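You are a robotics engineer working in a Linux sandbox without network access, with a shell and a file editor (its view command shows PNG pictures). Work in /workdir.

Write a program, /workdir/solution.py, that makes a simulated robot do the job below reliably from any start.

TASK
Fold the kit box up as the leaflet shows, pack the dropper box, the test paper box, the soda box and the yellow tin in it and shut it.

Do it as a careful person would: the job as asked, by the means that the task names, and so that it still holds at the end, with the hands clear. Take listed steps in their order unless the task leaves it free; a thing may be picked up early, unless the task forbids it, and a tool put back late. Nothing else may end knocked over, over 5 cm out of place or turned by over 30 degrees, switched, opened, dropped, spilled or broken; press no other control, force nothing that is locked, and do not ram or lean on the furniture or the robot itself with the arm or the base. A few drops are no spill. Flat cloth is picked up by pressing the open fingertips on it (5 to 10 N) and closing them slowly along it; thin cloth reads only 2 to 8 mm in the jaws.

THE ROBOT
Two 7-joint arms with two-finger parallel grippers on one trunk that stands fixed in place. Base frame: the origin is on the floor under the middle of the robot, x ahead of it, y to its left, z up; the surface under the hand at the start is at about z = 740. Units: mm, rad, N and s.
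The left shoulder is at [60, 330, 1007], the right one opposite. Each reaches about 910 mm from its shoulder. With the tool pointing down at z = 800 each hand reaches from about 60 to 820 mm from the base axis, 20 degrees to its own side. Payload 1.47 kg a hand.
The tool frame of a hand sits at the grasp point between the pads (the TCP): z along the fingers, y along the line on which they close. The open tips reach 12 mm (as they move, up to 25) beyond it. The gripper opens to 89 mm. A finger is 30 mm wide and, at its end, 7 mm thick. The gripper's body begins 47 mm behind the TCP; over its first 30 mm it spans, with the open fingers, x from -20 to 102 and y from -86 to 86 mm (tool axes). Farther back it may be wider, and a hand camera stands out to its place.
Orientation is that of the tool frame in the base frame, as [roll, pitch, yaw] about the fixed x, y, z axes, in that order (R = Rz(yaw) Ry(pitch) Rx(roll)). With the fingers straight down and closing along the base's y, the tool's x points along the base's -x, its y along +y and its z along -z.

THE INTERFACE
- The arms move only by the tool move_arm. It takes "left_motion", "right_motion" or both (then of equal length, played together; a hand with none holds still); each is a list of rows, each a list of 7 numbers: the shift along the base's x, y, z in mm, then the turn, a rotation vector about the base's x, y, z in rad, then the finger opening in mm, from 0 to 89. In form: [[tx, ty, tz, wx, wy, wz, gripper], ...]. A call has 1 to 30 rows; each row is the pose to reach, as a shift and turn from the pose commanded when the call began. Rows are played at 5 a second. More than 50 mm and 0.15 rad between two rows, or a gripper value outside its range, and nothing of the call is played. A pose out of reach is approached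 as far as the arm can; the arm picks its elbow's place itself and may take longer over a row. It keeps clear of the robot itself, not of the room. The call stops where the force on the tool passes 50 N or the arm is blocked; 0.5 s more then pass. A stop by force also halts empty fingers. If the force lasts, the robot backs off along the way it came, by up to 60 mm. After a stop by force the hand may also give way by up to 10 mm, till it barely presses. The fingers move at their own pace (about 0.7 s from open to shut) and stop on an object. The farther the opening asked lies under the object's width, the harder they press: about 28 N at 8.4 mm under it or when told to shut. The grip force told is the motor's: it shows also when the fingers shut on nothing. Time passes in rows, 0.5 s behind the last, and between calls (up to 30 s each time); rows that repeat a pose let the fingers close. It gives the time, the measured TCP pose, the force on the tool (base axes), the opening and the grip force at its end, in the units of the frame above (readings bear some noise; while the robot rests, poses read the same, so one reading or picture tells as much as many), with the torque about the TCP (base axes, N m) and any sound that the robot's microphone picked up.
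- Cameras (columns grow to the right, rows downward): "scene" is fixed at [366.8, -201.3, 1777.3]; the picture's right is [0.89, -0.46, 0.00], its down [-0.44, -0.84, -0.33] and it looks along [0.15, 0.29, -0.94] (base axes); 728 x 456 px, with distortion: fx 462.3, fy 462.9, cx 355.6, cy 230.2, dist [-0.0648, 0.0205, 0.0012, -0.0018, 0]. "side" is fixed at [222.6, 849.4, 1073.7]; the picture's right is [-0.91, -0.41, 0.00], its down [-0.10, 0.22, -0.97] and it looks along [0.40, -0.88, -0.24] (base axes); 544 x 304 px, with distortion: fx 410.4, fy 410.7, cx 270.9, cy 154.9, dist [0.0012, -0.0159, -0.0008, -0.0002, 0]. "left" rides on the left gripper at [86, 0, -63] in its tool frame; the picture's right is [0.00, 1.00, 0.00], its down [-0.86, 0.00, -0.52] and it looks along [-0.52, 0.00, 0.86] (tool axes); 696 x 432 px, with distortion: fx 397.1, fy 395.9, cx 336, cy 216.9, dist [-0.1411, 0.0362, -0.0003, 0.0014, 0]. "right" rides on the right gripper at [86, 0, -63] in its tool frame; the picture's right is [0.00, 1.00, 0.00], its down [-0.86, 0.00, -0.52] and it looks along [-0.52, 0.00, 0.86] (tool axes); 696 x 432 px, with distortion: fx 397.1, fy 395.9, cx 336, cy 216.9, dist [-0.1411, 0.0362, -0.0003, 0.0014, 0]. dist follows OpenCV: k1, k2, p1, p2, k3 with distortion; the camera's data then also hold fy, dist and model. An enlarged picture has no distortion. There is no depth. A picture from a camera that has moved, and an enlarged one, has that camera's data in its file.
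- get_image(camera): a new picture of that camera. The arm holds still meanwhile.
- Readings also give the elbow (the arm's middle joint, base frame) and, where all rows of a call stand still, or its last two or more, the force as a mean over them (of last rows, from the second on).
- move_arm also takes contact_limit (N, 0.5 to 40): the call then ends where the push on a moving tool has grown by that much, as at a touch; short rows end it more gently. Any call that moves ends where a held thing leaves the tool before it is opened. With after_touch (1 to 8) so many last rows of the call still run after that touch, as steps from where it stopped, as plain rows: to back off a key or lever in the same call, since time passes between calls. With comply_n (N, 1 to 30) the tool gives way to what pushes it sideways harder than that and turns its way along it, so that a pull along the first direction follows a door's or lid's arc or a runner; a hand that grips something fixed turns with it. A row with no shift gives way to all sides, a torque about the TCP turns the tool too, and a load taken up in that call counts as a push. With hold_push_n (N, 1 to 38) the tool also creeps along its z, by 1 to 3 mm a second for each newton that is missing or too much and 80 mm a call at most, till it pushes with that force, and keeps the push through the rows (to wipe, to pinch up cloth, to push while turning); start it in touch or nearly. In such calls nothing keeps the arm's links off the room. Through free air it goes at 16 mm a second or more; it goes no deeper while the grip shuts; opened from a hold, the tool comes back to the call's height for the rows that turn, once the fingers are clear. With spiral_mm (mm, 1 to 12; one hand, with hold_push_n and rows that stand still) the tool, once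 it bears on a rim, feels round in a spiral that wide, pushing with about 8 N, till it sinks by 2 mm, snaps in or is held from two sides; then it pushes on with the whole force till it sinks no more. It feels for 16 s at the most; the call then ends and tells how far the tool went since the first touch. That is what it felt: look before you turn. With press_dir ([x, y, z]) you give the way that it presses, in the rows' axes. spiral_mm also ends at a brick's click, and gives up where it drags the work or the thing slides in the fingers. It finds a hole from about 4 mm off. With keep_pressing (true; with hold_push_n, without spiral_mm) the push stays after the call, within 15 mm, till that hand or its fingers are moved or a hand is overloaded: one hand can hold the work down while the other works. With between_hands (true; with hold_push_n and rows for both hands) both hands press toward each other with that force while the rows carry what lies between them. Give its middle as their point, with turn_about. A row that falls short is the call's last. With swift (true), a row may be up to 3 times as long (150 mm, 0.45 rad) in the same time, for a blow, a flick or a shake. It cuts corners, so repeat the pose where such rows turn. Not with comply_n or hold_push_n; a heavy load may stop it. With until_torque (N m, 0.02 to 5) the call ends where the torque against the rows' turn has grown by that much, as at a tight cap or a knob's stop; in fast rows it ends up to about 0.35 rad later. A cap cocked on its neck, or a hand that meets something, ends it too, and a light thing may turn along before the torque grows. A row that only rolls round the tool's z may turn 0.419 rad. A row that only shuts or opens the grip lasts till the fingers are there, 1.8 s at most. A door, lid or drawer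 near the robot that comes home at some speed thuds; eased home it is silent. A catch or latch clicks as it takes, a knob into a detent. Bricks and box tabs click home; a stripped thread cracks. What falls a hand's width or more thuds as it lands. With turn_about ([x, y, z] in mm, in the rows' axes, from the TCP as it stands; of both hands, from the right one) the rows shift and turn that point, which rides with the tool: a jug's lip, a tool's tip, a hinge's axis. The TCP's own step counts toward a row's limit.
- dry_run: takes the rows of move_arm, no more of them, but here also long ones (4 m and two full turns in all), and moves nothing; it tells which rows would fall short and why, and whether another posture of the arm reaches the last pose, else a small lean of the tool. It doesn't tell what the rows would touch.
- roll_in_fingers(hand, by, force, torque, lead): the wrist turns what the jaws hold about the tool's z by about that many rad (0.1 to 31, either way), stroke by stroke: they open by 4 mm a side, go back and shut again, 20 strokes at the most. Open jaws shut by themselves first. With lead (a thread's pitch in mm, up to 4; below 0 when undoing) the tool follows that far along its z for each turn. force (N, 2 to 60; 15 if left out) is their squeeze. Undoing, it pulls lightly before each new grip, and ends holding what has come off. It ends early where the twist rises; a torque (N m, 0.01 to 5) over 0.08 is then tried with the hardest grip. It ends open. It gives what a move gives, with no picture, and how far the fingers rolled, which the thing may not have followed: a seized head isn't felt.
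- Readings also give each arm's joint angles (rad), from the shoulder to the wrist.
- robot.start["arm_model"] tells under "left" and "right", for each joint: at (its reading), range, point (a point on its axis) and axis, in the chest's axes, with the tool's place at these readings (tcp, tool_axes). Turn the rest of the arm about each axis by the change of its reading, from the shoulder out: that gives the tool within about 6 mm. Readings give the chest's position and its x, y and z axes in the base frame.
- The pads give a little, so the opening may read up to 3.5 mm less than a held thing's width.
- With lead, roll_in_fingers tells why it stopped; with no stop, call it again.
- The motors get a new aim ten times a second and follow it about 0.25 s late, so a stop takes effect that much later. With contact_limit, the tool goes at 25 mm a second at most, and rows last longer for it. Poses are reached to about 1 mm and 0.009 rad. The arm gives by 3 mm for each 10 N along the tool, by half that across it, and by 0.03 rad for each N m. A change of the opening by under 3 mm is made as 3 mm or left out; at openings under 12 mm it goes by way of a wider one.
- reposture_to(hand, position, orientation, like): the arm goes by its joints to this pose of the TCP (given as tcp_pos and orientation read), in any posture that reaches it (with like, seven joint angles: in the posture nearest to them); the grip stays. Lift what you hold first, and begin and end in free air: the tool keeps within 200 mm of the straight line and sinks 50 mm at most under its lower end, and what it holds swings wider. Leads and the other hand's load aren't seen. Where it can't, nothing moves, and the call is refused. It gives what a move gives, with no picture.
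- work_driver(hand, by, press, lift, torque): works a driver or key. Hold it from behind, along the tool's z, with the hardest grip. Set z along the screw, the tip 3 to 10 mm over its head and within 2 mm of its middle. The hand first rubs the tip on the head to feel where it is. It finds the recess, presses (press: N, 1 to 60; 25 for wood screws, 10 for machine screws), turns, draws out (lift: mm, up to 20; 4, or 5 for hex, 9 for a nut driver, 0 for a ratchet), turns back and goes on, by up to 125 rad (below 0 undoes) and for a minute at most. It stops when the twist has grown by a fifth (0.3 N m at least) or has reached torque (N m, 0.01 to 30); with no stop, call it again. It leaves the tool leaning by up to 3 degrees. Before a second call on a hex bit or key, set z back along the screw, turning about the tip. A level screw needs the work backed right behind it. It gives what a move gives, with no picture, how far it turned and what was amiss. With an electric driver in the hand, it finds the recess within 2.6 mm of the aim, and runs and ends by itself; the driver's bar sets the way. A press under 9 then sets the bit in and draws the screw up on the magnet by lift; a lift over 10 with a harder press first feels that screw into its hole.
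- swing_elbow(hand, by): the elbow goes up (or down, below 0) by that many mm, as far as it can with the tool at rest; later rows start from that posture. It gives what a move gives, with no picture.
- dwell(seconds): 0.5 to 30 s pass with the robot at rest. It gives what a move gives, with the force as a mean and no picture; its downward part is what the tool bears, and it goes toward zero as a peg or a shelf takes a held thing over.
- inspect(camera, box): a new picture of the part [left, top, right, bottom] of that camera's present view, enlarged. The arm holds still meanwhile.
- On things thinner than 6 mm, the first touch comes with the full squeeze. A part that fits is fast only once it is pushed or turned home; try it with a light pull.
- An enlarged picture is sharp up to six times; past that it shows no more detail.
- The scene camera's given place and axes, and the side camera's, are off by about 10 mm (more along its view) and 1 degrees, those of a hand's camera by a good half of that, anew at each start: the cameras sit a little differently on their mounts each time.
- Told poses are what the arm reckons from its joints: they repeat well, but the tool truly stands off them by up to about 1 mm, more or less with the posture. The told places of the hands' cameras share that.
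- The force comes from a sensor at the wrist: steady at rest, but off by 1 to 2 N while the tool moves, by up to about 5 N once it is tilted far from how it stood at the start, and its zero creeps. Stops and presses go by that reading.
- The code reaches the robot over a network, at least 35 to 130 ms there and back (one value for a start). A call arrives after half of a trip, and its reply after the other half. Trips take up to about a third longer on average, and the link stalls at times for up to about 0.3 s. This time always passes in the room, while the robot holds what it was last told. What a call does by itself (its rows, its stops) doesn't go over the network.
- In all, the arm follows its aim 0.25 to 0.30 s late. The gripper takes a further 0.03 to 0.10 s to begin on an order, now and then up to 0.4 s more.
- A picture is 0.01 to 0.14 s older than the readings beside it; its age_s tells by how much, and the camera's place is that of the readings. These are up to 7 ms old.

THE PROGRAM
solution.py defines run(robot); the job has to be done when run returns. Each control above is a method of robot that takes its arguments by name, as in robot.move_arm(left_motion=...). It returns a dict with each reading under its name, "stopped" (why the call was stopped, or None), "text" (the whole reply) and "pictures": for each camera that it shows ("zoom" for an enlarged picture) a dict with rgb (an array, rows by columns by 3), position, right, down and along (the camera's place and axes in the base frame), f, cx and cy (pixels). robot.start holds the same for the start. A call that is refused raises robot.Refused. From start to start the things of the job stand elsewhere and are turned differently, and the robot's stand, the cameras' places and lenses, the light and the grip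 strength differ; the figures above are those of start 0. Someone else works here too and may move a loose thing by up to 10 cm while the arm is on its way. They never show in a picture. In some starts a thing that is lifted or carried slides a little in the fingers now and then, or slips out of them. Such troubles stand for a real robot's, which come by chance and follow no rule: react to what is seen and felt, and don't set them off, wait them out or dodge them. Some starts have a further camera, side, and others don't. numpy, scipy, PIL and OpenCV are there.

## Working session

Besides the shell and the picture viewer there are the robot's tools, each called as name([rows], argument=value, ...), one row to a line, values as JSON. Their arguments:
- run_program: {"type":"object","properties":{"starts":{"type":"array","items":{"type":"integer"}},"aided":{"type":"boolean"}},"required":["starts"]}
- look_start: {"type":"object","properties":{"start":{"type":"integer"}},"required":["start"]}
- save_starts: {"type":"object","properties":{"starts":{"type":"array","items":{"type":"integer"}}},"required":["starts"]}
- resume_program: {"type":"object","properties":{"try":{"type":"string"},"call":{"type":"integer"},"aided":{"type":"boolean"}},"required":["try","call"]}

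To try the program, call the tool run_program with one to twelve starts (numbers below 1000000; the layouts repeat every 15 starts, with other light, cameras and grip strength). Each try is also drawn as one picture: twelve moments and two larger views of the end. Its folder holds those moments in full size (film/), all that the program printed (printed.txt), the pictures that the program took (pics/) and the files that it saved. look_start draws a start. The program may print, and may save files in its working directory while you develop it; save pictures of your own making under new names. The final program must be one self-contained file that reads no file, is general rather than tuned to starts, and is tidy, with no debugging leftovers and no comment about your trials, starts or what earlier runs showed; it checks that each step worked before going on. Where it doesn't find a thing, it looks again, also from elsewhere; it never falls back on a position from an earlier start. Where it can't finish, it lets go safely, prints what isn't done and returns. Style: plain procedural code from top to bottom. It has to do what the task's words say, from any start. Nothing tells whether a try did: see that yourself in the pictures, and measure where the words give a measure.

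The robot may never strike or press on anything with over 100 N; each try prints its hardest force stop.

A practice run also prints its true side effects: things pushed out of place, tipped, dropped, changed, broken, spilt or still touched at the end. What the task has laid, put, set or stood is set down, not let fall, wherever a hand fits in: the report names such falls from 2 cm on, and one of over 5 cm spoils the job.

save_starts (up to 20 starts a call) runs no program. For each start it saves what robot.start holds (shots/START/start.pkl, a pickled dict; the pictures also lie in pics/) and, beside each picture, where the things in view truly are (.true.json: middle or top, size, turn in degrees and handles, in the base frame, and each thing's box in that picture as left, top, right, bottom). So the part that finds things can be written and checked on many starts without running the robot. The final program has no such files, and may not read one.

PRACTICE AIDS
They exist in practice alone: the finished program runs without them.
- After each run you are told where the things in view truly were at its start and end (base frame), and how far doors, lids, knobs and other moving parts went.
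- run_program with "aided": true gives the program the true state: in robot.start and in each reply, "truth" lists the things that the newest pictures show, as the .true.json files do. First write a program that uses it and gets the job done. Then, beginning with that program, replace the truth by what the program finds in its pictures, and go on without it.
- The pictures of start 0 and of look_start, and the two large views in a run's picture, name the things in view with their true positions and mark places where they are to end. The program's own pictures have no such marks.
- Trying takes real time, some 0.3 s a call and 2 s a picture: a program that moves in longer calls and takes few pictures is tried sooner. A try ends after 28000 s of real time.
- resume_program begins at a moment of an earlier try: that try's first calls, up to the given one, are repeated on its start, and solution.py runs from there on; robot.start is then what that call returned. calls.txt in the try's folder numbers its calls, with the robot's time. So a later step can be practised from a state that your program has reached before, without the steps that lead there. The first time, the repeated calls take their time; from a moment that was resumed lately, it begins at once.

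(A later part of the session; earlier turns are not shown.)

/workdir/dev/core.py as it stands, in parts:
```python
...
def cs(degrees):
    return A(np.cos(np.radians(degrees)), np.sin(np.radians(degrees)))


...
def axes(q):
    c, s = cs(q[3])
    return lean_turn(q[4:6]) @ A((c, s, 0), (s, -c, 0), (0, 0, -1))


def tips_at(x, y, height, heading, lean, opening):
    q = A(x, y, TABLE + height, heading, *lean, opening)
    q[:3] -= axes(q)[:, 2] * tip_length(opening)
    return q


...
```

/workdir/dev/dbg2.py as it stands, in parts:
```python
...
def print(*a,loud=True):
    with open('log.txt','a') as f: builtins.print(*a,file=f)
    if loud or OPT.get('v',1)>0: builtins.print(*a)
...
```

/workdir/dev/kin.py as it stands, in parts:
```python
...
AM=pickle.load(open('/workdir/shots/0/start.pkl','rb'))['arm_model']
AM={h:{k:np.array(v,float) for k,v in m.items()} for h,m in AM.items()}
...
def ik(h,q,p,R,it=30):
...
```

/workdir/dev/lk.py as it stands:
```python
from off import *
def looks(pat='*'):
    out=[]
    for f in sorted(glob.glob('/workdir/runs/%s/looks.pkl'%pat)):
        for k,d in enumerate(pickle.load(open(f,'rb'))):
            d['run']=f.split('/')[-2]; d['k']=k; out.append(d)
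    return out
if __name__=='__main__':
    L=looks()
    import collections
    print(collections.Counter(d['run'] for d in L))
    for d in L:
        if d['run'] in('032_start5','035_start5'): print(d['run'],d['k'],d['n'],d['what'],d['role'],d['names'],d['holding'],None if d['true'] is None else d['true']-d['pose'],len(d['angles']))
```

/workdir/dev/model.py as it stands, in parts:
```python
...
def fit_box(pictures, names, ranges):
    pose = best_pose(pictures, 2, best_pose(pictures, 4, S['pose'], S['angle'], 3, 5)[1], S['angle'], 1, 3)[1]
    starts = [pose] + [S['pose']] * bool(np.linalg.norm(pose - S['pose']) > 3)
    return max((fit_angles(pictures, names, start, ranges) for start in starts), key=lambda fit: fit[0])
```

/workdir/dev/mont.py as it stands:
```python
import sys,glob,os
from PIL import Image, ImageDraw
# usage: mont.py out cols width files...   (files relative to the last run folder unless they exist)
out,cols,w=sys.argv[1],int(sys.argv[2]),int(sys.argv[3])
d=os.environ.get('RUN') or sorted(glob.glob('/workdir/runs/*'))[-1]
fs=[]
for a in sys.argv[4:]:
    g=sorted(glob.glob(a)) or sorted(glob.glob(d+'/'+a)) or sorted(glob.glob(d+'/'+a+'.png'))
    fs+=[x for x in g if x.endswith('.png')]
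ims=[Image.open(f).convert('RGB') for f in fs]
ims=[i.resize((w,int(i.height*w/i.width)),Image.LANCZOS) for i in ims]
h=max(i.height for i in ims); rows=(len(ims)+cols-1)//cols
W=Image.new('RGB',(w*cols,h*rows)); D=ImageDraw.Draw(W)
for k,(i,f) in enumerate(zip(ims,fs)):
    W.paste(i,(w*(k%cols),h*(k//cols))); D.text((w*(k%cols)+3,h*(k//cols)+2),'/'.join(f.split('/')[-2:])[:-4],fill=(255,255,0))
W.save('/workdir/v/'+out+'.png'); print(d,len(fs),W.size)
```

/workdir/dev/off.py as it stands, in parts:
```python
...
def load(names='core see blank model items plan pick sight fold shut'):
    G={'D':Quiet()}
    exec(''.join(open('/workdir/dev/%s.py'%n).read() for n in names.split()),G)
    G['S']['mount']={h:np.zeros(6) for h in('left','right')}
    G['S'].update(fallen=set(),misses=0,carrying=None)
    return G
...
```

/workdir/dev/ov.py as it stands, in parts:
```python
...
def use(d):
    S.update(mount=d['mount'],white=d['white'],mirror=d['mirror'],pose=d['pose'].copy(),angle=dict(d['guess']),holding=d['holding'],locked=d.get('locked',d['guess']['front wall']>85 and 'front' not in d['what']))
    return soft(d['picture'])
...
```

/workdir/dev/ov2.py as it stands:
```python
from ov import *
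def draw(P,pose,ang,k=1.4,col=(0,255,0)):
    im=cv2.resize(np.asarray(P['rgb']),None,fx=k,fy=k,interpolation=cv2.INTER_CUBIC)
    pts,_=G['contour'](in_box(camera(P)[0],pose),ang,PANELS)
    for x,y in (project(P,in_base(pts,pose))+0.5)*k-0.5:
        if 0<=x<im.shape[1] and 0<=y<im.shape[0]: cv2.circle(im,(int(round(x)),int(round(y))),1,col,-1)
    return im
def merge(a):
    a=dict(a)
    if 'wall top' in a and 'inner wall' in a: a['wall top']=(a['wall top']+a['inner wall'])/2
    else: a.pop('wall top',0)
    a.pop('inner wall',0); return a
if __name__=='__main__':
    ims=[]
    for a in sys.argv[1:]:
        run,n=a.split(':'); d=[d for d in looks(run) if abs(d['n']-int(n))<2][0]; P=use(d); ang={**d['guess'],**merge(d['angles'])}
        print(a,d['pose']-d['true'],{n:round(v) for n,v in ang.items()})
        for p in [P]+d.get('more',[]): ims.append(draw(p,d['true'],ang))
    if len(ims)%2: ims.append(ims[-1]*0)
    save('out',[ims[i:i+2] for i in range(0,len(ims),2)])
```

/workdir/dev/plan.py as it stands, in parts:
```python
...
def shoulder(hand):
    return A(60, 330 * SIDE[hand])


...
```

View /workdir/v/out.png

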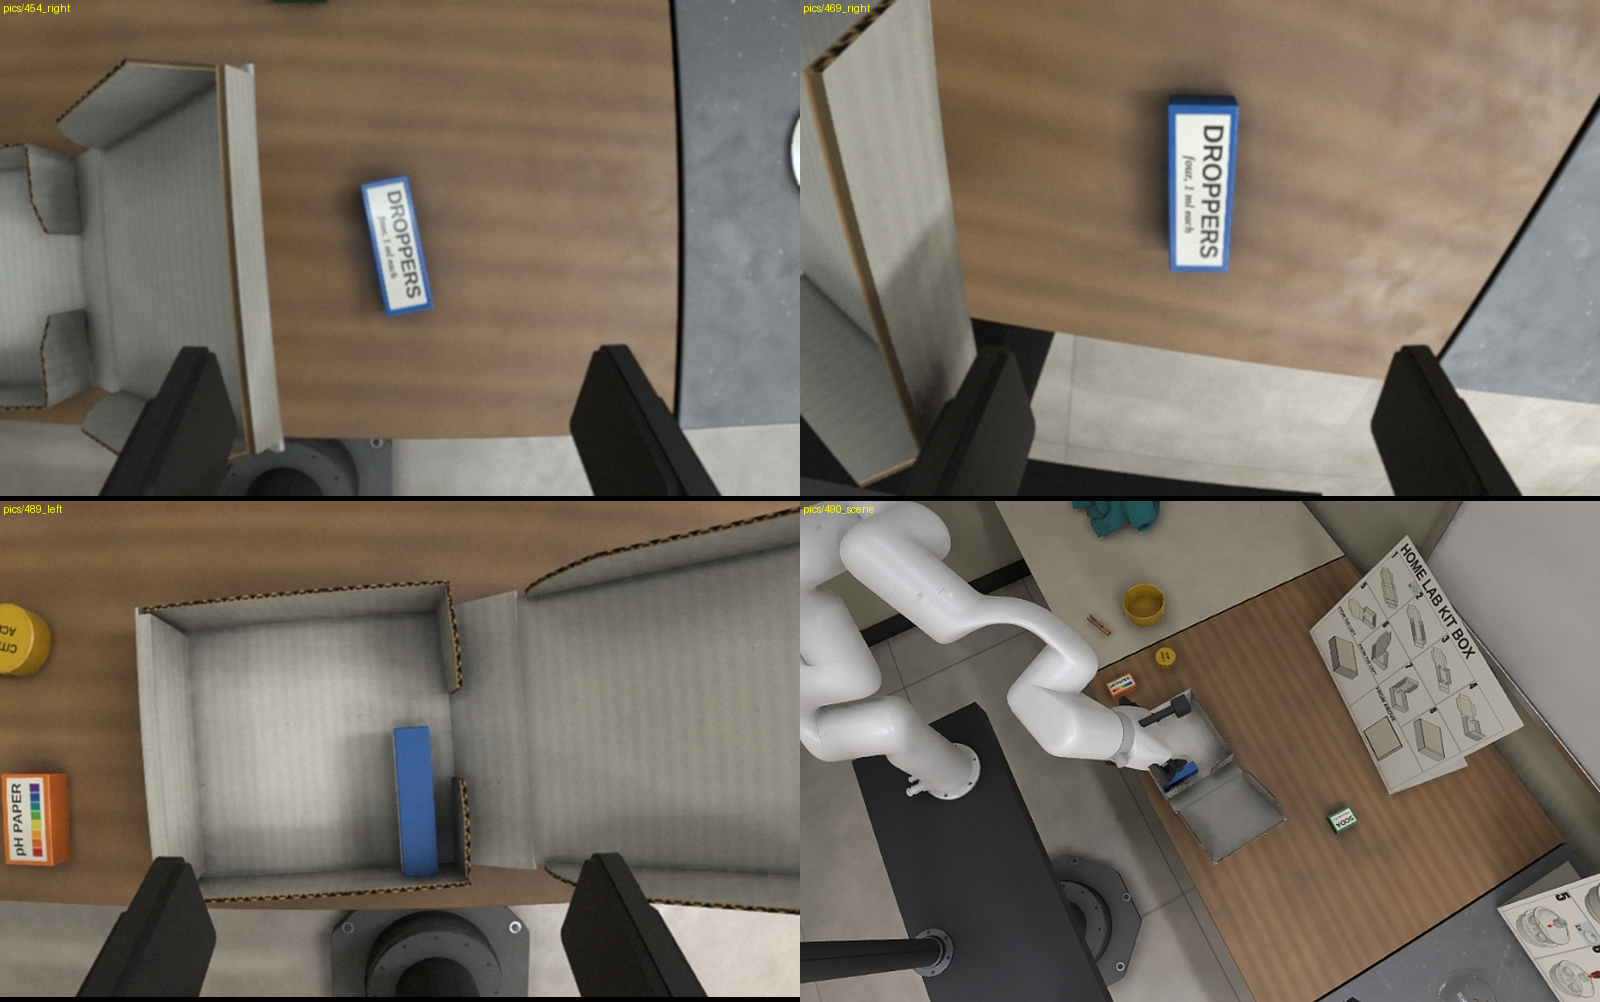

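```bash
cd /workdir/runs/042_start11; ls film; RUN=$PWD python3 ../../dev/mont.py out 2 800 film/1[01]*; grep SHORT log.txt | awk '$4>12' | cut -c1-80 | tr '\n' ';'; cat ../../dev/kin.py; head -5 calls.txt
```

```text
00_0s.png
01_96s.png
02_255s.png
03_387s.png
04_560s.png
05_613s.png
06_701s.png
07_851s.png
08_894s.png
09_944s.png
10_1034s.png
11_1119s.png
/workdir/runs/042_start11 2 (1600, 500)
   #124 SHORT right 24.1 [-0.5  0.6 -0.3];   #158 SHORT left 17.1 [0.1 0.1 0.1];   #215 SHORT right 23.3 [-0.2  0.4 -0.4];   #274 SHORT right 21.02 [-0.3  0.3 -0.4];   #285 SHORT left 16.6 [ 0.3 -0.2  0.1];   #447 SHORT left 21.32 [ 0.6 -0.6  0.2];   #473 SHORT left 16.43 [ 0.6 -0.6  0.1];   #548 SHORT right 161.54 [-0.   0.4 -0.9];   #549 SHORT right 153.89 [-0.4 -0.1 -1.1];   #550 SHORT right 65.93 [-0.3  0.4 -0.8];import numpy as np, pickle
from scipy.spatial.transform import Rotation as Rot
from scipy.spatial import cKDTree
def rv(v):
    a=np.linalg.norm(v)
    if a<1e-12: return np.eye(3)
    x,y,z=np.asarray(v)/a; K=np.array([[0,-z,y],[z,0,-x],[-y,x,0]]); return np.eye(3)+np.sin(a)*K+(1-np.cos(a))*K@K
AM=pickle.load(open('/workdir/shots/0/start.pkl','rb'))['arm_model']
AM={h:{k:np.array(v,float) for k,v in m.items()} for h,m in AM.items()}
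CH=np.array([0,0,1007.])
def fk(h,q):
    m=AM[h]; R=np.eye(3); t=np.zeros(3); P=[];Z=[]
    for a,p,d in zip(m['axis'],m['point'],np.asarray(q)-m['at']):
        a=a/np.linalg.norm(a)
        P.append(R@p+t+CH); Z.append(R@a); r=rv(a*d); t=t+R@(p-r@p); R=R@r
    return R@m['tcp']+t+CH,R@m['tool_axes'].T,np.array(P),np.array(Z)
def ik(h,q,p,R,it=30):
    q=np.array(q,float); lo,hi=AM[h]['range'].T
    for _ in range(it):
        pp,RR,P,Z=fk(h,q)
        e=np.r_[(p-pp)/300,Rot.from_matrix(R@RR.T).as_rotvec()]
        n=np.linalg.norm(e)
        if n<2e-3: break
        if n>0.3: e*=0.3/n
        J=np.vstack([np.cross(Z,pp-P).T/300,Z.T])
        free=np.ones(7)
        for k in range(3):
            Jf=J*free; dq=Jf.T@np.linalg.solve(Jf@Jf.T+0.002*np.eye(6),e)
            bad=((q+dq>hi)|(q+dq<lo))&(free>0)
            if not bad.any(): break
            free[bad]=0
        q=np.clip(q+dq,lo,hi)
    pp,RR,P,Z=fk(h,q)
    return q,np.linalg.norm(p-pp),np.linalg.norm(Rot.from_matrix(R@RR.T).as_rotvec())
if __name__=='__main__':
    for s in (0,1,6,12):
        d=pickle.load(open(f'/workdir/shots/{s}/start.pkl','rb'))
        for h in ('left','right'):
            p,R,P,Z=fk(h,d[h+'_joint angles']); Rt=Rot.from_euler('xyz',d[h+'_orientation']).as_matrix()
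            print(h,p.round(1),d[h+'_tcp_pos'],Rot.from_matrix(R.T@Rt).as_rotvec().round(3),d[h+'_joint angles'])
1 6.1 s move_arm
2 6.2 s get_image
3 6.3 s get_image
4 17.6 s move_arm
5 17.7 s get_image
```

View /workdir/v/out.png

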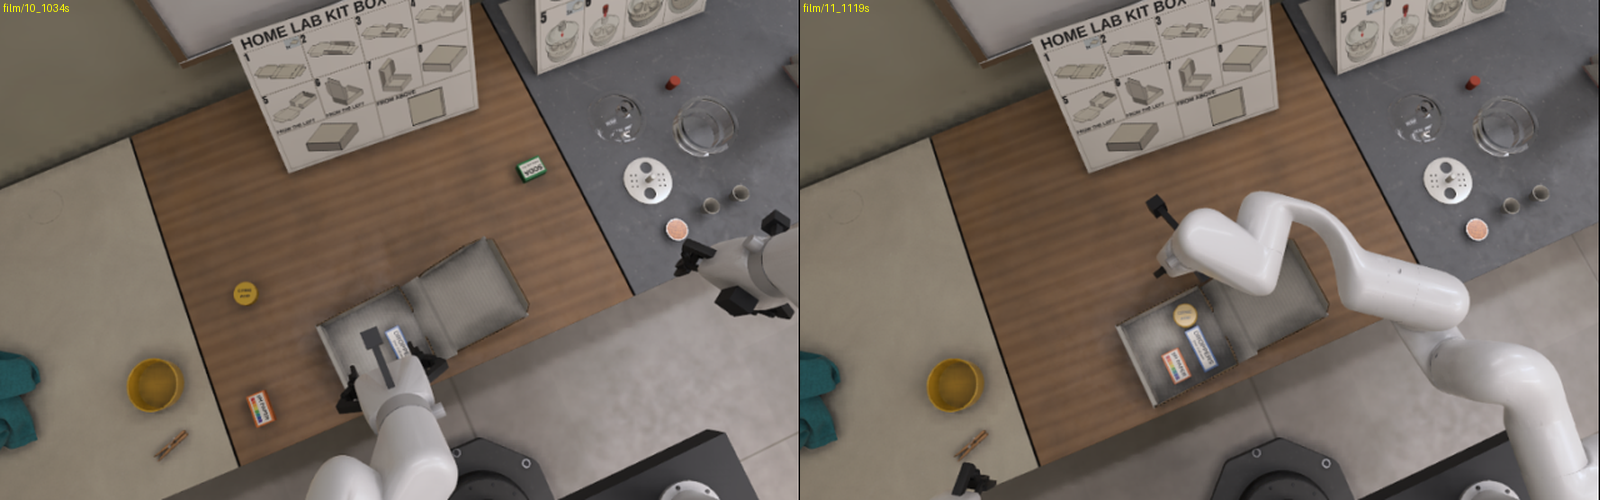

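```bash
cd /workdir/dev; cat > v2.py <<'E'
from ov import *
import kin
from scipy.optimize import minimize
st=pickle.load(open('/workdir/runs/042_start11/state_15.pkl','rb')); print(st['reply']['right_joint angles'],st['reply']['chest position'] if 'chest position' in st['reply'] else [k for k in st['reply']])
print(kin.AM['right']['range'].T)
q0=np.array(st['reply']['right_joint angles'])
def maxreach(dirdeg,h,heading,lean,hand='right'):
    d=cs(dirdeg); q=q0.copy(); last=None
    for r in np.r_[np.arange(500,680,30),np.arange(680,860,2)]:
        p=tips_at(*(shoulder(hand)+d*r),h,heading,-d*lean,30)
        q2,e,er=kin.ik(hand,q,p[:3],axes(p),it=200)
        if e>1.0 or er>0.005: return last,q.round(2)
        q=q2; last=r
for dirdeg in (0,28):
  for h in (7,72,95):
    for lean in (-0.1,0,0.1,0.19,0.4):
        r,q=maxreach(dirdeg,h,4,lean); print(dirdeg,h,lean,r,round(np.sqrt(726**2-h*h)+230*lean),q)
E
python3 v2.py; grep -h -A3 "^==" /dev/null; grep -n "short" ../runs/0[0-3]*/printed.txt | head -5 | cut -c1-300
```

```text
[0.354, 0.216, -0.159, 1.613, 0.037, 1.314, 1.686] [0.1, -0.1, 1006.9]
[[-3.1 -2.  -3.1 -0.1 -3.1 -1.7 -3.1]
 [ 3.1  2.1  3.1  3.2  3.1  3.1  3.1]]
0 7 -0.1 698 703 [ 0.   1.4 -0.1  0.4  0.1  1.5 -0.1]
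0 7 0 726 726 [ 0.   1.4 -0.   0.4  0.   1.4 -0.1]
0 7 0.1 752 749 [ 0.   1.4 -0.1  0.5  0.1  1.2 -0.1]
0 7 0.19 774 770 [ 0.   1.4 -0.   0.5  0.   1.1 -0.1]
0 7 0.4 820 818 [-0.   1.4  0.1  0.4 -0.1  0.9 -0.1]
0 72 -0.1 694 699 [ 0.   1.3 -0.   0.4  0.   1.6 -0.1]
0 72 0 722 722 [ 0.   1.3 -0.   0.4  0.   1.5 -0.1]
0 72 0.1 748 745 [ 0.   1.2 -0.1  0.5  0.1  1.3 -0.1]
0 72 0.19 772 766 [ 0.   1.3 -0.1  0.5  0.1  1.2 -0.1]
0 72 0.4 820 814 [ 0.   1.3 -0.1  0.5  0.1  1.  -0.1]
0 95 -0.1 690 697 [ 0.   1.2 -0.   0.4  0.   1.6 -0.1]
0 95 0 718 720 [ 0.   1.2 -0.1  0.4  0.1  1.5 -0.1]
0 95 0.1 746 743 [ 0.   1.2 -0.1  0.4  0.1  1.4 -0.1]
0 95 0.19 770 763 [ 0.   1.3 -0.1  0.4  0.1  1.3 -0.1]
0 95 0.4 818 812 [ 0.   1.3 -0.1  0.5  0.1  1.  -0.1]
28 7 -0.1 698 703 [ 0.5  1.4  0.1  0.4 -0.1  1.5  0.4]
28 7 0 726 726 [ 0.5  1.4  0.   0.4 -0.   1.4  0.4]
28 7 0.1 752 749 [ 0.5  1.4  0.1  0.5 -0.1  1.2  0.4]
28 7 0.19 774 770 [ 0.5  1.4  0.1  0.5 -0.1  1.1  0.4]
28 7 0.4 820 818 [ 0.5  1.4  0.1  0.4 -0.1  0.9  0.5]
28 72 -0.1 692 699 [ 0.5  1.2  0.1  0.5 -0.1  1.5  0.4]
28 72 0 722 722 [ 0.5  1.3  0.   0.4 -0.   1.5  0.4]
28 72 0.1 748 745 [ 0.5  1.2  0.1  0.5 -0.1  1.3  0.4]
28 72 0.19 772 766 [ 0.5  1.3  0.   0.5 -0.   1.2  0.4]
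28 72 0.4 820 814 [ 0.5  1.3  0.   0.5 -0.   1.   0.4]
28 95 -0.1 690 697 [ 0.5  1.2  0.   0.4 -0.   1.6  0.4]
28 95 0 718 720 [ 0.5  1.2  0.1  0.4 -0.1  1.5  0.4]
28 95 0.1 746 743 [ 0.5  1.2  0.   0.4 -0.   1.4  0.4]
28 95 0.19 770 763 [ 0.5  1.3  0.   0.4 -0.   1.3  0.4]
28 95 0.4 818 812 [ 0.5  1.3  0.   0.5 -0.   1.   0.4]
../runs/012_start4/printed.txt:14:left hand would fall short: row 1 (row 1: the arm is stretched; short by 256.0 mm and 0.0 rad; no clear posture reaches the last pose from here)
../runs/012_start4/printed.txt:15:left hand would fall short: row 1 (row 1: joint 7 at its end (1 is at the shoulder); short by 1.0 mm and 0.559 rad; another posture of the arm reaches the last pose)
```

```bash
cd /workdir/runs; grep -hiE "short|stretch|at its end|reach" 0[0-3]*/printed.txt | grep -v "would fall" | grep -v "SHORT" | cut -c1-330 | sort | uniq | head -12; cd ../dev; cat > v3.py <<'E'
import pickle,glob,numpy as np
np.set_printoptions(precision=2,suppress=True,linewidth=200)
for r in sorted(glob.glob('/workdir/runs/042*')):
    for k in (3,15,16):
        try: st=pickle.load(open(r+'/state_%d.pkl'%k,'rb'))
        except: continue
        print(r[-8:],k,np.array(st['reply']['left_joint angles']),np.array(st['reply']['right_joint angles']))
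st=pickle.load(open('/workdir/runs/042_start11/state_15.pkl','rb')); print(st['reply']['text'])
E
python3 v3.py
```

```text
== 2 #6 t=14 bringing the blank into reach [564.  73. 180.]
{'stopped': None, 'text': 'every row is in reach', 'every row is in reach': '', 'pictures': {}}
2_start0 3 [ 0.93 -0.31 -0.49  1.96 -0.43  1.    0.58] [ 0.2  -0.28  0.13  1.97 -0.16  0.93  0.39]
2_start0 15 [ 1.86 -1.08 -1.68  2.3  -0.77  0.7   0.71] [ 0.2   0.06  0.06  1.8  -0.01  1.27  1.75]
_start10 3 [ 1.15 -0.36 -0.65  1.95 -0.54  1.03  0.65] [ 1.18 -0.37 -0.68  1.95 -0.56  1.04  0.66]
_start11 3 [ 0.35 -0.27 -0.01  1.97 -0.21  0.94  0.42] [ 0.81 -0.3  -0.39  1.96 -0.38  0.98  0.55]
_start11 15 [ 0.6   0.35 -0.52  2.06  1.02  0.96 -0.52] [ 0.35  0.22 -0.16  1.61  0.04  1.31  1.69]
_start14 3 [-0.32 -0.33  0.56  1.96  0.04  0.94  0.25] [ 0.83 -0.3  -0.4   1.96 -0.39  0.98  0.55]
_start16 3 [ 0.17 -0.28  0.15  1.97 -0.16  0.94  0.39] [ 0.01 -0.29  0.29  1.97 -0.1   0.93  0.35]
_start16 15 [ 0.16 -0.01  0.08  1.88 -0.    1.26  1.82] [ 1.93 -1.16 -1.68  2.21 -0.8   0.8   0.66]
_start16 16 [ 0.8  -0.49 -0.87  2.23 -0.39  1.26  1.15] [ 2.1  -0.5  -1.36  2.33 -1.24  0.87  1.5 ]
_start17 3 [ 0.33 -0.27  0.02  1.96 -0.21  0.95  0.43] [ 0.83 -0.29 -0.41  1.95 -0.39  0.99  0.55]
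_start22 3 [ 0.43 -0.27 -0.07  1.97 -0.24  0.95  0.45] [ 0.91 -0.31 -0.47  1.96 -0.42  0.99  0.57]
_start22 15 [ 1.84 -1.23 -1.62  2.38 -0.97  0.78  0.86] [ 0.45 -0.17 -0.22  2.05 -0.04  1.25  1.79]
_start22 16 [ 2.25 -0.85 -1.25  2.41 -1.44  1.25  1.7 ] [ 1.42 -1.16 -1.06  2.15 -0.94  1.73  1.63]
_start27 3 [ 0.41 -0.27 -0.07  1.97 -0.23  0.95  0.43] [ 0.76 -0.29 -0.36  1.96 -0.35  0.98  0.52]
_start27 15 [ 0.32  0.17 -0.1   1.68  0.02  1.3   1.78] [ 0.83  0.49 -0.83  1.97  1.13  1.14 -0.62]
_start27 16 [ 0.69 -0.44 -0.8   2.22 -0.33  1.25  1.09] [ 2.05  0.28 -1.52  2.33 -0.02  0.34  0.61]
2_start3 3 [ 0.08 -0.28  0.23  1.97 -0.12  0.93  0.36] [ 0.74 -0.29 -0.33  1.96 -0.36  0.98  0.53]
2_start3 15 [ 0.13 -0.    0.1   1.88 -0.    1.27  1.79] [ 1.92 -1.18 -1.67  2.22 -0.82  0.81  0.69]
2_start3 16 [ 0.68 -0.43 -0.79  2.22 -0.31  1.24  1.09] [ 2.12 -0.58 -1.34  2.34 -1.3   0.94  1.54]
2_start5 3 [ 0.19 -0.27  0.13  1.97 -0.16  0.94  0.4 ] [ 0.74 -0.29 -0.34  1.96 -0.36  0.97  0.52]
2_start5 15 [ 1.97 -1.22 -1.66  2.18 -0.87  0.84  0.73] [ 0.4  -0.02 -0.18  1.9  -0.    1.25  1.79]
2_start5 16 [ 2.66 -1.11 -1.78  1.69 -1.12  1.33  0.3 ] [ 1.6  -1.42 -0.97  2.12 -1.1   1.98  1.76]
2_start6 3 [ 0.51 -0.27 -0.14  1.96 -0.28  0.96  0.47] [ 0.19 -0.27  0.14  1.96 -0.16  0.94  0.39]
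2_start8 3 [ 1.   -0.32 -0.55  1.95 -0.46  1.01  0.59] [ 0.8  -0.3  -0.38  1.96 -0.38  0.98  0.54]
2_start8 15 [ 1.96 -1.16 -1.69  2.16 -0.76  0.83  0.61] [ 0.44 -0.02 -0.2   1.9   0.    1.25  1.85]
2_start8 16 [ 2.13 -0.64 -1.36  2.33 -1.34  0.97  1.54] [ 1.98  0.43 -2.34  2.23  0.32  1.24  0.54]
time: 979.9
left_tcp_pos: [563.1, 166.5, 854.9]
left_orientation: [2.531, 0.003, 0.068]
left_wrist_force: [0.4, 0.8, 0.2]
left_ft_torque: [-0.05, 0.06, -0.04]
left_gripper_width: 0.0
left_gripper_force: 22.9
left_joint angles: [0.599, 0.353, -0.522, 2.058, 1.021, 0.96, -0.515]
left_elbow: [193.9, 271.1, 1265.9]
right_tcp_pos: [588.2, -214.5, 1023.8]
right_orientation: [-3.14, 0.002, -1.496]
right_wrist_force: [-0.3, 0.0, -0.6]
right_ft_torque: [0.0, -0.04, 0.01]
right_gripper_width: 0.0
right_gripper_force: 22.3
right_joint angles: [0.354, 0.216, -0.159, 1.613, 0.037, 1.314, 1.686]
right_elbow: [169.1, -298.0, 1282.1]
left joints allow a turn about the tool's z of: [2.618, -3.665]
chest position: [0.1, -0.1, 1006.9]
chest axes: [[1.0, 0.0, 0.0], [0.0, 1.0, 0.0], [0.0, 0.0, 1.0]]
```

```bash
cd /workdir/dev; cat > v3.py <<'E'
import pickle,glob,numpy as np
np.set_printoptions(precision=1,suppress=True,linewidth=200)
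for r in sorted(glob.glob('/workdir/runs/042*')):
    out={'F':[],'L':[]}
    for k in range(3,17):
        try: st=pickle.load(open(r+'/state_%d.pkl'%k,'rb'))
        except: continue
        for role in 'FL':
            j=st['reply'][st[role]+'_joint angles']; out[role].append('%.1f/%.1f'%(j[0],j[1]))
    for role in 'FL': print(r[-7:],role,' '.join('%9s'%x for x in out[role]))
E
python3 v3.py
```

```text
_start0 F  0.9/-0.3   0.7/0.1   0.6/0.1   0.5/0.4   0.5/0.4   0.7/0.1   0.7/0.1  1.1/-0.3  2.5/-0.3  3.0/-0.9  3.0/-0.9  3.1/-0.9  1.9/-1.1
_start0 L  0.2/-0.3   0.3/0.6   0.3/0.6   0.5/0.3   0.5/0.3   0.3/0.6   0.3/0.6   0.4/0.6   0.3/0.2   0.3/0.2   0.3/0.2   0.3/0.2   0.2/0.1
start10 F  1.1/-0.4
start10 L  1.2/-0.4
start11 F  0.4/-0.3   0.3/0.2   0.3/0.2   0.2/0.5   0.2/0.5   0.3/0.2   0.3/0.2  0.5/-0.1   0.6/0.4   1.0/0.8   1.0/0.8   1.0/0.8   0.6/0.4
start11 L  0.8/-0.3   0.7/0.7   0.7/0.6   0.9/0.4   0.9/0.4   0.7/0.7   0.7/0.7   0.7/0.7   0.7/0.3   0.6/0.3   0.5/0.3   0.5/0.3   0.4/0.2
start14 F -0.3/-0.3  -0.5/0.1  -0.6/0.1  -0.5/0.5  -0.5/0.5  -0.3/0.1  -0.5/0.1  0.0/-0.3   0.9/0.3   1.2/0.8
start14 L  0.8/-0.3   0.8/0.6   0.8/0.6   0.9/0.3   0.9/0.3   0.8/0.6   0.8/0.6   0.7/0.6   0.8/0.2   0.7/0.2
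start16 F  0.0/-0.3  -0.1/0.1  -0.1/0.1  -0.1/0.4  -0.1/0.4  -0.0/0.1   0.0/0.1  0.3/-0.2  2.1/-0.5  3.0/-0.9  3.0/-0.9  3.1/-0.9  1.9/-1.2  2.1/-0.5
start16 L  0.2/-0.3   0.3/0.6   0.3/0.6   0.4/0.2   0.4/0.2   0.3/0.6   0.3/0.6   0.3/0.6   0.3/0.1   0.3/0.1   0.2/0.1   0.3/0.1  0.2/-0.0  0.8/-0.5
start17 F  0.3/-0.3  0.3/-0.0  0.2/-0.1   0.3/0.3   0.3/0.3  0.3/-0.1  0.3/-0.1  0.6/-0.3  1.9/-0.7  3.0/-1.0
start17 L  0.8/-0.3   0.9/0.4   0.8/0.4   1.0/0.1   1.0/0.1   0.9/0.4   0.9/0.4   0.9/0.4  0.8/-0.0  0.7/-0.0
start22 F  0.4/-0.3  0.3/-0.0  0.2/-0.1   0.2/0.3   0.2/0.3  0.3/-0.1  0.3/-0.0  0.6/-0.3  1.9/-1.0  3.0/-0.9  3.0/-0.9  3.0/-0.9  1.8/-1.2  2.2/-0.9
start22 L  0.9/-0.3   0.9/0.4   0.9/0.4   1.0/0.1   1.0/0.1   0.9/0.5   0.9/0.5   0.8/0.5  0.8/-0.0  0.7/-0.0  0.7/-0.1  0.6/-0.0  0.5/-0.2  1.4/-1.2
start27 F  0.8/-0.3   0.6/0.3   0.5/0.2   0.3/0.5   0.3/0.5   0.5/0.2   0.5/0.2  0.7/-0.1   0.9/0.5   1.2/0.9   1.2/0.9   1.2/0.9   0.8/0.5   2.0/0.3
start27 L  0.4/-0.3   0.4/0.6   0.4/0.6   0.6/0.4   0.6/0.4   0.4/0.7   0.4/0.7   0.5/0.7   0.5/0.3   0.5/0.3   0.4/0.3   0.4/0.3   0.3/0.2  0.7/-0.4
_start3 F  0.7/-0.3   0.6/0.1   0.4/0.1   0.4/0.4   0.4/0.4   0.5/0.1   0.5/0.1  0.8/-0.2  2.5/-0.3  3.0/-0.9  3.0/-0.9  3.1/-0.9  1.9/-1.2  2.1/-0.6
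_start3 L  0.1/-0.3   0.2/0.6   0.2/0.6   0.4/0.2   0.4/0.2   0.2/0.6   0.2/0.6   0.3/0.6   0.2/0.1   0.2/0.1   0.2/0.1   0.2/0.1  0.1/-0.0  0.7/-0.4
_start5 F  0.2/-0.3   0.1/0.1   0.1/0.1   0.0/0.4   0.0/0.4   0.1/0.1   0.2/0.1  0.4/-0.2  2.1/-0.6  3.0/-1.0  3.0/-0.9  3.0/-0.9  2.0/-1.2  2.7/-1.1
_start5 L  0.7/-0.3   0.7/0.5   0.7/0.5   0.9/0.2   0.9/0.2   0.7/0.5   0.7/0.5   0.7/0.5   0.7/0.2   0.6/0.1   0.5/0.1   0.5/0.1  0.4/-0.0  1.6/-1.4
_start6 F  0.5/-0.3   0.4/0.1   0.3/0.0   0.3/0.4   0.3/0.4   0.4/0.1   0.4/0.1  0.6/-0.3  2.5/-0.2  3.0/-0.9
_start6 L  0.2/-0.3   0.3/0.6   0.3/0.6   0.4/0.3   0.5/0.3   0.3/0.6   0.3/0.6   0.4/0.6   0.4/0.2   0.4/0.2
_start8 F  1.0/-0.3   0.8/0.1   0.7/0.1   0.6/0.4   0.6/0.4   0.9/0.1   0.9/0.1   2.6/0.4  2.5/-0.3  3.0/-0.9  3.0/-0.9  3.1/-0.9  2.0/-1.2  2.1/-0.6
_start8 L  0.8/-0.3   0.7/0.6   0.7/0.6   0.9/0.3   0.9/0.3   0.7/0.6   0.7/0.6   0.7/0.6   0.7/0.2   0.7/0.1   0.6/0.1   0.6/0.1  0.4/-0.0   2.0/0.4
```

```bash
cd /workdir/runs; for d in 04[012]_start*; do awk -v d=$d '/^==/{st=$2} /SHORT/{if($4>26) print d, st, $0}' $d/log.txt; done | grep -v 042_start10; for d in 040_start* 042_start*; do echo -n "$d: "; awk '/^==/{st=$2; got=0} /^   #[0-9]+ \[/{if(!got && (st==3||st==4||st==5||st==9||st==11||st==12||st==13||st==15)){gsub(/[\[\]]/," "); printf "%s:(%.0f %.0f %.1f) ", st,$2,$3,$4; got=1}}' $d/log.txt; echo; done
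```

```text
040_start1 11    #277 SHORT left 46.34 [ 0.4  0.7 -0.6]
040_start12 3    #90 SHORT right 56.05 [0.2 0.6 0.4]
040_start12 11    #338 SHORT left 43.69 [-0.3 -0.2  0.2]
040_start13 3    #69 SHORT left 50.5 [-0.1  0.1 -0.2]
040_start13 11    #297 SHORT right 39.82 [ 0.2 -0.3 -0.7]
040_start13 11    #318 SHORT right 33.46 [ 0.2 -0.6 -0.4]
040_start2 3    #51 SHORT left 50.45 [ 0.2  0.6 -0.2]
040_start2 11    #279 SHORT right 46.73 [-0.3 -0.4  0.3]
040_start2 11    #300 SHORT right 37.69 [-0.1 -0.6  0.2]
040_start7 3    #120 SHORT left 49.15 [ 0.2 -0.  -0.4]
040_start7 11    #349 SHORT right 36.01 [-0.1 -0.   0.7]
042_start11 15    #548 SHORT right 161.54 [-0.   0.4 -0.9]
042_start11 15    #549 SHORT right 153.89 [-0.4 -0.1 -1.1]
042_start11 15    #550 SHORT right 65.93 [-0.3  0.4 -0.8]
042_start17 3    #52 SHORT left 29.15 [-0.   0.5  0. ]
042_start22 11    #360 SHORT right 27.65 [-0.1 -0.2  0. ]
042_start27 3    #87 SHORT right 26.03 [-0.  -0.6  0.3]
042_start5 15    #455 SHORT right 156.46 [-0.3  0.3  0.2]
042_start5 15    #456 SHORT right 39.73 [ 2.4  3.2 11.7]
042_start5 15    #458 SHORT right 34.74 [0.6 1.2 2.6]
042_start5 15    #460 SHORT right 36.78 [0.9 0.9 5. ]
042_start5 15    #463 SHORT right 38.41 [-0.2  0.2  0.2]
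042_start5 15    #464 SHORT right 171.82 [-0.4  0.2  0.5]
042_start6 3    #90 SHORT left 28.15 [0.1 0.3 0. ]
042_start8 11    #289 SHORT right 27.97 [ 0.  -0.2  0. ]
040_start1: 3:(510 -78 -0.0) 4:(510 -79 -1.5) 5:(510 -78 -0.1) 9:(517 -82 -0.4) 11:(513 -79 -0.5) 12:(518 -77 1.9) 13:(517 -78 0.5) 15:(516 -88 0.8) 
040_start12: 3:(562 -73 1.0) 4:(559 -75 -1.9) 5:(560 -73 -0.8) 9:(566 -77 -1.2) 11:(569 -76 -1.6) 12:(577 -74 1.9) 13:(574 -75 0.6) 15:(575 -86 0.9) 
040_start13: 3:(509 75 180.2) 4:(506 77 183.4) 5:(508 76 182.0) 9:(514 80 182.6) 11:(512 76 182.5) 12:(517 74 179.9) 13:(515 75 181.4) 15:(513 84 180.8) 
040_start2: 3:(463 25 180.0) 4:(461 26 182.8) 5:(462 25 181.7) 9:(467 27 182.2) 11:(464 25 182.4) 12:(469 22 180.2) 13:(467 23 181.6) 15:(467 21 181.2) 
040_start3: 3:(510 -65 0.4) 4:(509 -66 -0.9) 5:(511 -64 0.7) 9:(516 -68 0.5) 11:(513 -68 0.1) 12:(516 -65 1.3) 13:(516 -66 0.4) 15:(510 -66 -0.4) 
040_start4: 3:(561 89 180.1) 4:(562 91 181.1) 5:(562 89 180.1) 9:(572 92 180.5) 11:(567 89 180.2) 12:(571 86 179.2) 13:(570 87 180.4) 15:(573 99 180.4) 
040_start7: 3:(462 49 179.5) 4:(458 52 182.4) 5:(458 51 181.4) 9:(465 54 181.7) 11:(462 51 181.9) 12:(467 48 179.4) 13:(464 50 181.0) 15:(469 51 179.9) 
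040_start9: 3:(561 -82 -0.1) 4:(560 -84 -1.4) 5:(560 -80 -0.5) 9:(568 -87 -0.9) 11:(564 -82 -0.8) 12:(566 -80 0.4) 13:(564 -81 -1.0) 15:(565 -87 -0.4) 
042_start0: 3:(516 80 179.6) 4:(516 82 180.9) 5:(517 80 180.2) 9:(524 83 180.9) 11:(526 82 181.2) 12:(530 80 179.8) 13:(521 84 184.8) 15:(517 82 184.2) 
042_start10: 3:(615 74 179.5) 
042_start11: 3:(561 72 179.5) 4:(561 73 181.1) 5:(562 70 180.2) 9:(570 74 181.1) 11:(573 76 181.4) 12:(577 72 180.3) 13:(569 74 184.3) 15:(568 75 183.9) 
042_start14: 3:(512 77 179.8) 4:(512 78 181.1) 5:(513 77 180.6) 9:(519 80 181.2) 11:(521 81 181.5) 12:(527 79 179.9) 
042_start16: 3:(510 -70 0.8) 4:(510 -73 -0.7) 5:(511 -71 -0.3) 9:(518 -74 -0.9) 11:(520 -74 -1.1) 12:(525 -71 0.7) 13:(525 -72 0.2) 15:(524 -72 0.2) 
042_start17: 3:(462 25 180.0) 4:(460 27 183.2) 5:(460 25 182.8) 9:(467 28 183.7) 11:(467 29 183.8) 12:(469 26 182.9) 
042_start22: 3:(465 48 180.0) 4:(464 49 181.4) 5:(464 47 180.7) 9:(470 50 181.4) 11:(471 52 181.9) 12:(476 50 180.1) 13:(475 51 181.1) 15:(472 51 181.2) 
042_start27: 3:(562 -74 0.9) 4:(561 -76 -1.3) 5:(560 -73 -0.5) 9:(568 -76 -1.1) 11:(568 -78 -1.3) 12:(575 -76 0.6) 13:(571 -77 -0.5) 15:(572 -78 0.0) 
042_start3: 3:(509 -64 0.2) 4:(508 -66 -1.2) 5:(510 -64 -0.4) 9:(516 -67 -1.0) 11:(517 -70 -1.3) 12:(523 -66 0.6) 13:(521 -68 -0.6) 15:(518 -70 -0.8) 
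042_start5: 3:(508 59 179.9) 4:(508 61 181.3) 5:(510 59 180.5) 9:(516 62 181.5) 11:(519 61 182.0) 12:(527 58 178.9) 13:(525 59 179.5) 15:(524 59 179.2) 
042_start6: 3:(511 78 180.2) 4:(510 81 183.1) 5:(510 78 182.4) 9:(516 83 182.9) 11:(520 82 184.2) 12:(524 79 182.8) 
042_start8: 3:(516 72 179.6) 4:(515 74 180.8) 5:(516 72 180.2) 9:(522 76 181.0) 11:(522 78 181.0) 12:(531 75 177.5) 13:(530 76 178.1) 15:(530 76 177.6) 
```

```bash
cd /workdir/dev; cat > v4.py <<'E'
from ov2 import *
import time
for d in looks('04[02]*'):
    if d['what'].startswith('pack') and d['true'] is not None and 'back wall' in d['angles'] and not (d['run']=='042_start0' and d['n']>470):
        P=use(d); t=time.time()
        sc,pose,ang=fit_box([P],('back wall',),{'back wall':range(20,52,2)})
        print(d['run'],d['n'],round(sc),(pose-d['true']).round(1),ang['back wall'],round(d['angles']['back wall'],1),'flap',round(d['angles'].get('flap',-1)),round(time.time()-t,1))
E
python3 v4.py
```

```text
040_start1 393 543 [ 0.1 -9.4  0.1] 36.0 39.0 flap -1 10.3
040_start1 411 761 [ 0.   0.4 -0.2] 39.5 39.0 flap -1 6.7
040_start1 415 742 [ 0.3  0.4 -0.1] 38.5 39.0 flap -1 3.5
040_start1 436 749 [ 0.3  0.8 -0.1] 39.5 39.0 flap -1 2.0
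040_start1 440 738 [ 0.3  0.1 -0.1] 39.0 39.0 flap -1 3.0
040_start1 461 729 [ 0.1  0.1 -0.3] 39.0 39.0 flap -1 3.3
040_start1 465 733 [ 0.1  0.1 -0.3] 40.0 39.0 flap -1 3.1
040_start1 483 725 [ 0.1  0.1 -0.3] 40.0 39.0 flap -1 2.2
040_start12 454 571 [  0.6 -10.7   0.2] 37.0 39.7 flap -1 2.4
040_start12 472 694 [-0.2 -0.  -0.2] 41.0 39.7 flap -1 1.0
040_start12 476 727 [-0.2  0.3  0.2] 43.2 39.7 flap -1 1.0
040_start12 498 743 [-0.8 -0.1 -0. ] 42.5 39.7 flap -1 1.1
040_start12 502 756 [-0.7 -0.   0. ] 42.5 39.7 flap -1 1.1
040_start12 523 736 [-0.9 -0.4  0. ] 42.5 39.6 flap -1 1.1
040_start12 527 737 [-0.5 -0.4  0. ] 42.0 39.6 flap -1 1.4
040_start12 545 746 [-0.6 -0.6  0.2] 42.5 39.6 flap -1 1.3
040_start13 413 490 [-0.9  7.6 -0.8] 40.0 38.6 flap -1 2.4
040_start13 434 759 [-0.6 -0.8  0.2] 39.0 38.5 flap -1 1.1
040_start13 438 756 [-0.6 -1.   0. ] 39.5 38.5 flap -1 2.8
040_start13 456 753 [-0.2 -1.   0. ] 39.0 38.5 flap -1 2.1
040_start13 460 737 [-0.2 -1.  -0.2] 40.0 38.5 flap -1 1.7
040_start13 478 739 [-0.3 -1.3 -0.1] 40.0 38.5 flap -1 2.6
040_start13 482 730 [-0.3 -1.2  0. ] 39.5 38.5 flap -1 1.7
040_start13 503 733 [ 0.  -1.2 -0.1] 40.0 38.5 flap -1 2.5
040_start2 395 511 [ 0.6 -2.2 -0.4] 40.0 39.5 flap -1 2.4
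040_start2 417 524 [ 0.5 -2.5 -0.2] 40.0 39.5 flap -1 1.8
040_start2 421 525 [ 0.8 -2.5 -0.4] 40.0 39.5 flap -1 1.2
040_start2 439 523 [ 0.4 -2.2 -0.1] 39.5 39.5 flap -1 1.0
040_start2 443 525 [ 0.5 -2.3 -0.1] 39.5 39.5 flap -1 1.3
040_start2 461 528 [ 0.8 -2.9 -0.2] 40.0 39.5 flap 50 1.4
040_start2 465 532 [ 0.8 -2.8 -0.2] 40.0 39.5 flap -1 1.8
040_start2 486 519 [ 0.8 -2.6 -0.2] 40.0 39.5 flap -1 1.7
040_start3 371 629 [-2.   0.8 -0.6] 41.0 37.6 flap -1 1.6
040_start3 386 592 [-2.1  1.1 -0.4] 40.5 37.6 flap -1 1.2
040_start3 409 663 [-2.   1.3 -0.1] 41.0 37.5 flap -1 1.2
040_start3 413 663 [-2.1  1.3 -0.1] 41.5 37.5 flap -1 1.0
040_start3 432 604 [-2.7  1.1  0.2] 40.5 34.0 flap -1 1.5
040_start3 637 560 [-2.9  1.2  0.3] 38.5 28.8 flap -1 1.8
040_start3 842 680 [-2.7  0.7  0.3] 39.5 28.8 flap -1 1.1
040_start3 1047 641 [-2.3  1.   0.3] 39.0 28.8 flap -1 0.9
040_start4 388 434 [ 5.3  9.5 -0.1] 23.0 39.1 flap -1 2.0
040_start4 410 485 [-0.4 -0.8 -1.3] 33.5 39.1 flap -1 1.3
040_start4 414 719 [ 0.4 -1.  -0.2] 51.0 39.1 flap -1 1.5
040_start4 432 743 [ 0.3 -1.   0.2] 49.0 39.1 flap -1 1.0
040_start4 442 744 [ 0. -1.  0.] 50.0 39.1 flap -1 1.1
040_start4 460 673 [ 0.3 -1.   0.4] 42.6 39.0 flap -1 1.1
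040_start4 464 725 [ 0.2 -1.2  0.5] 49.0 39.0 flap -1 1.1
040_start4 485 742 [ 0.4 -0.8  0.1] 49.0 39.0 flap -1 1.2
040_start7 465 393 [ 4.5 -3.4 -0.7] 34.5 35.8 flap -1 1.4
040_start7 486 760 [-0.2 -1.  -0. ] 37.5 35.8 flap -1 0.9
040_start7 490 748 [-0.2 -1.2 -0. ] 37.5 35.8 flap -1 1.1
040_start7 508 753 [-0.2 -0.9 -0. ] 37.0 35.8 flap -1 1.0
040_start7 512 749 [-0.2 -0.9 -0. ] 37.0 35.8 flap -1 1.2
040_start7 530 750 [-0.2 -1.1 -0. ] 37.5 35.8 flap -1 1.8
040_start7 534 748 [-0.2 -1.1 -0. ] 37.5 35.8 flap -1 1.6
040_start7 552 740 [ 0.2 -1.  -0. ] 37.0 35.8 flap -1 1.4
040_start7 577 742 [-0.3 -1.  -0.2] 37.0 35.8 flap -1 1.4
040_start9 376 639 [ 1.  -0.6  0.7] 38.5 36.8 flap -1 2.2
040_start9 394 713 [ 0.7 -0.4  0.7] 38.5 36.8 flap -1 1.4
040_start9 398 728 [ 0.6 -0.8  0.7] 38.0 36.8 flap -1 1.4
040_start9 423 740 [ 0.8 -1.   0.5] 37.0 36.8 flap -1 1.4
040_start9 427 727 [ 0.7 -0.7  0.6] 37.5 36.8 flap -1 1.4
040_start9 448 713 [ 0.5 -0.7  0.5] 37.5 36.8 flap -1 1.2
040_start9 452 732 [ 0.8 -0.7  0.6] 37.5 36.8 flap -1 0.9
040_start9 470 731 [ 0.4 -0.7  0.3] 37.5 36.8 flap -1 1.5
042_start0 402 765 [-0.6 -0.4 -0.5] 40.5 37.7 flap -1 1.1
042_start0 419 739 [-0.2 -0.4 -0.6] 34.5 37.7 flap -1 1.0
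042_start0 439 744 [-0.2 -1.2  0.1] 33.5 33.1 flap -1 1.4
042_start0 465 224 [  3.8 -37.5   0.7] 40.5 35.7 flap -1 1.8
042_start16 376 768 [ 0.4  0.5 -0.1] 39.5 39.0 flap -1 1.1
042_start16 394 742 [0.6 0.7 0.4] 39.5 39.0 flap -1 1.1
042_start16 415 732 [0.2 0.3 0.4] 40.0 39.0 flap -1 1.4
042_start16 436 728 [0.4 0.7 0.1] 39.5 38.9 flap -1 1.7
042_start16 454 736 [0.4 0.7 0.1] 39.5 38.9 flap -1 2.0
042_start22 454 702 [-0.7 -1.6 -0.2] 41.5 38.1 flap -1 3.1
042_start22 475 762 [-0.7 -1.6  0.2] 38.5 38.1 flap -1 2.0
042_start22 493 764 [-0.7 -1.6  0.2] 38.5 38.1 flap -1 1.4
042_start22 511 767 [-0.7 -1.6  0.1] 39.5 38.1 flap -1 1.9
042_start22 534 758 [-0.7 -1.6  0.2] 37.5 38.1 flap -1 1.9
042_start27 399 762 [-0.2  0.   0. ] 40.5 39.3 flap -1 3.4
042_start27 417 760 [ 0.4  0.  -0.1] 39.5 39.3 flap -1 1.7
042_start27 438 752 [ 0.4  0.4 -0.1] 39.0 39.3 flap -1 1.5
042_start27 459 759 [-0.2  0.  -0.1] 40.5 39.3 flap -1 2.4
042_start27 477 757 [0.  0.  0.1] 40.5 39.3 flap -1 2.5
042_start3 383 748 [-0.7  1.  -0. ] 39.5 38.1 flap -1 2.7
042_start3 401 751 [-0.3  1.  -0. ] 39.5 38.0 flap -1 2.2
042_start3 422 738 [-0.3  1.  -0. ] 39.5 38.0 flap -1 1.5
042_start3 444 736 [-0.7  1.2 -0. ] 39.5 38.0 flap -1 1.6
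042_start3 462 726 [-0.7  1.2 -0. ] 39.5 38.0 flap -1 1.6
042_start5 387 721 [-0.3 -0.4 -0.5] 41.0 38.7 flap -1 2.3
042_start5 408 765 [ 0.1 -0.4 -0.2] 38.0 38.7 flap -1 1.6
042_start5 426 761 [ 0.1 -0.4 -0.2] 39.0 38.7 flap -1 1.5
042_start5 444 745 [ 0.1 -0.4 -0.3] 38.0 38.7 flap -1 1.5
042_start5 469 573 [-0.5 -0.8  0.2] 32.0 34.4 flap -1 2.3
042_start8 403 644 [-0.1 -0.7 -0.7] 40.0 37.2 flap -1 1.5
042_start8 424 649 [-0.3 -0.5 -0.5] 39.5 37.1 flap -1 2.0
042_start8 442 609 [-0.3 -0.3 -0.8] 41.0 37.1 flap -1 2.0
042_start8 460 654 [-0.7 -0.1 -0.4] 40.0 37.1 flap -1 1.5
042_start8 482 602 [-0.7 -0.5 -0.4] 40.0 37.1 flap -1 2.0
```

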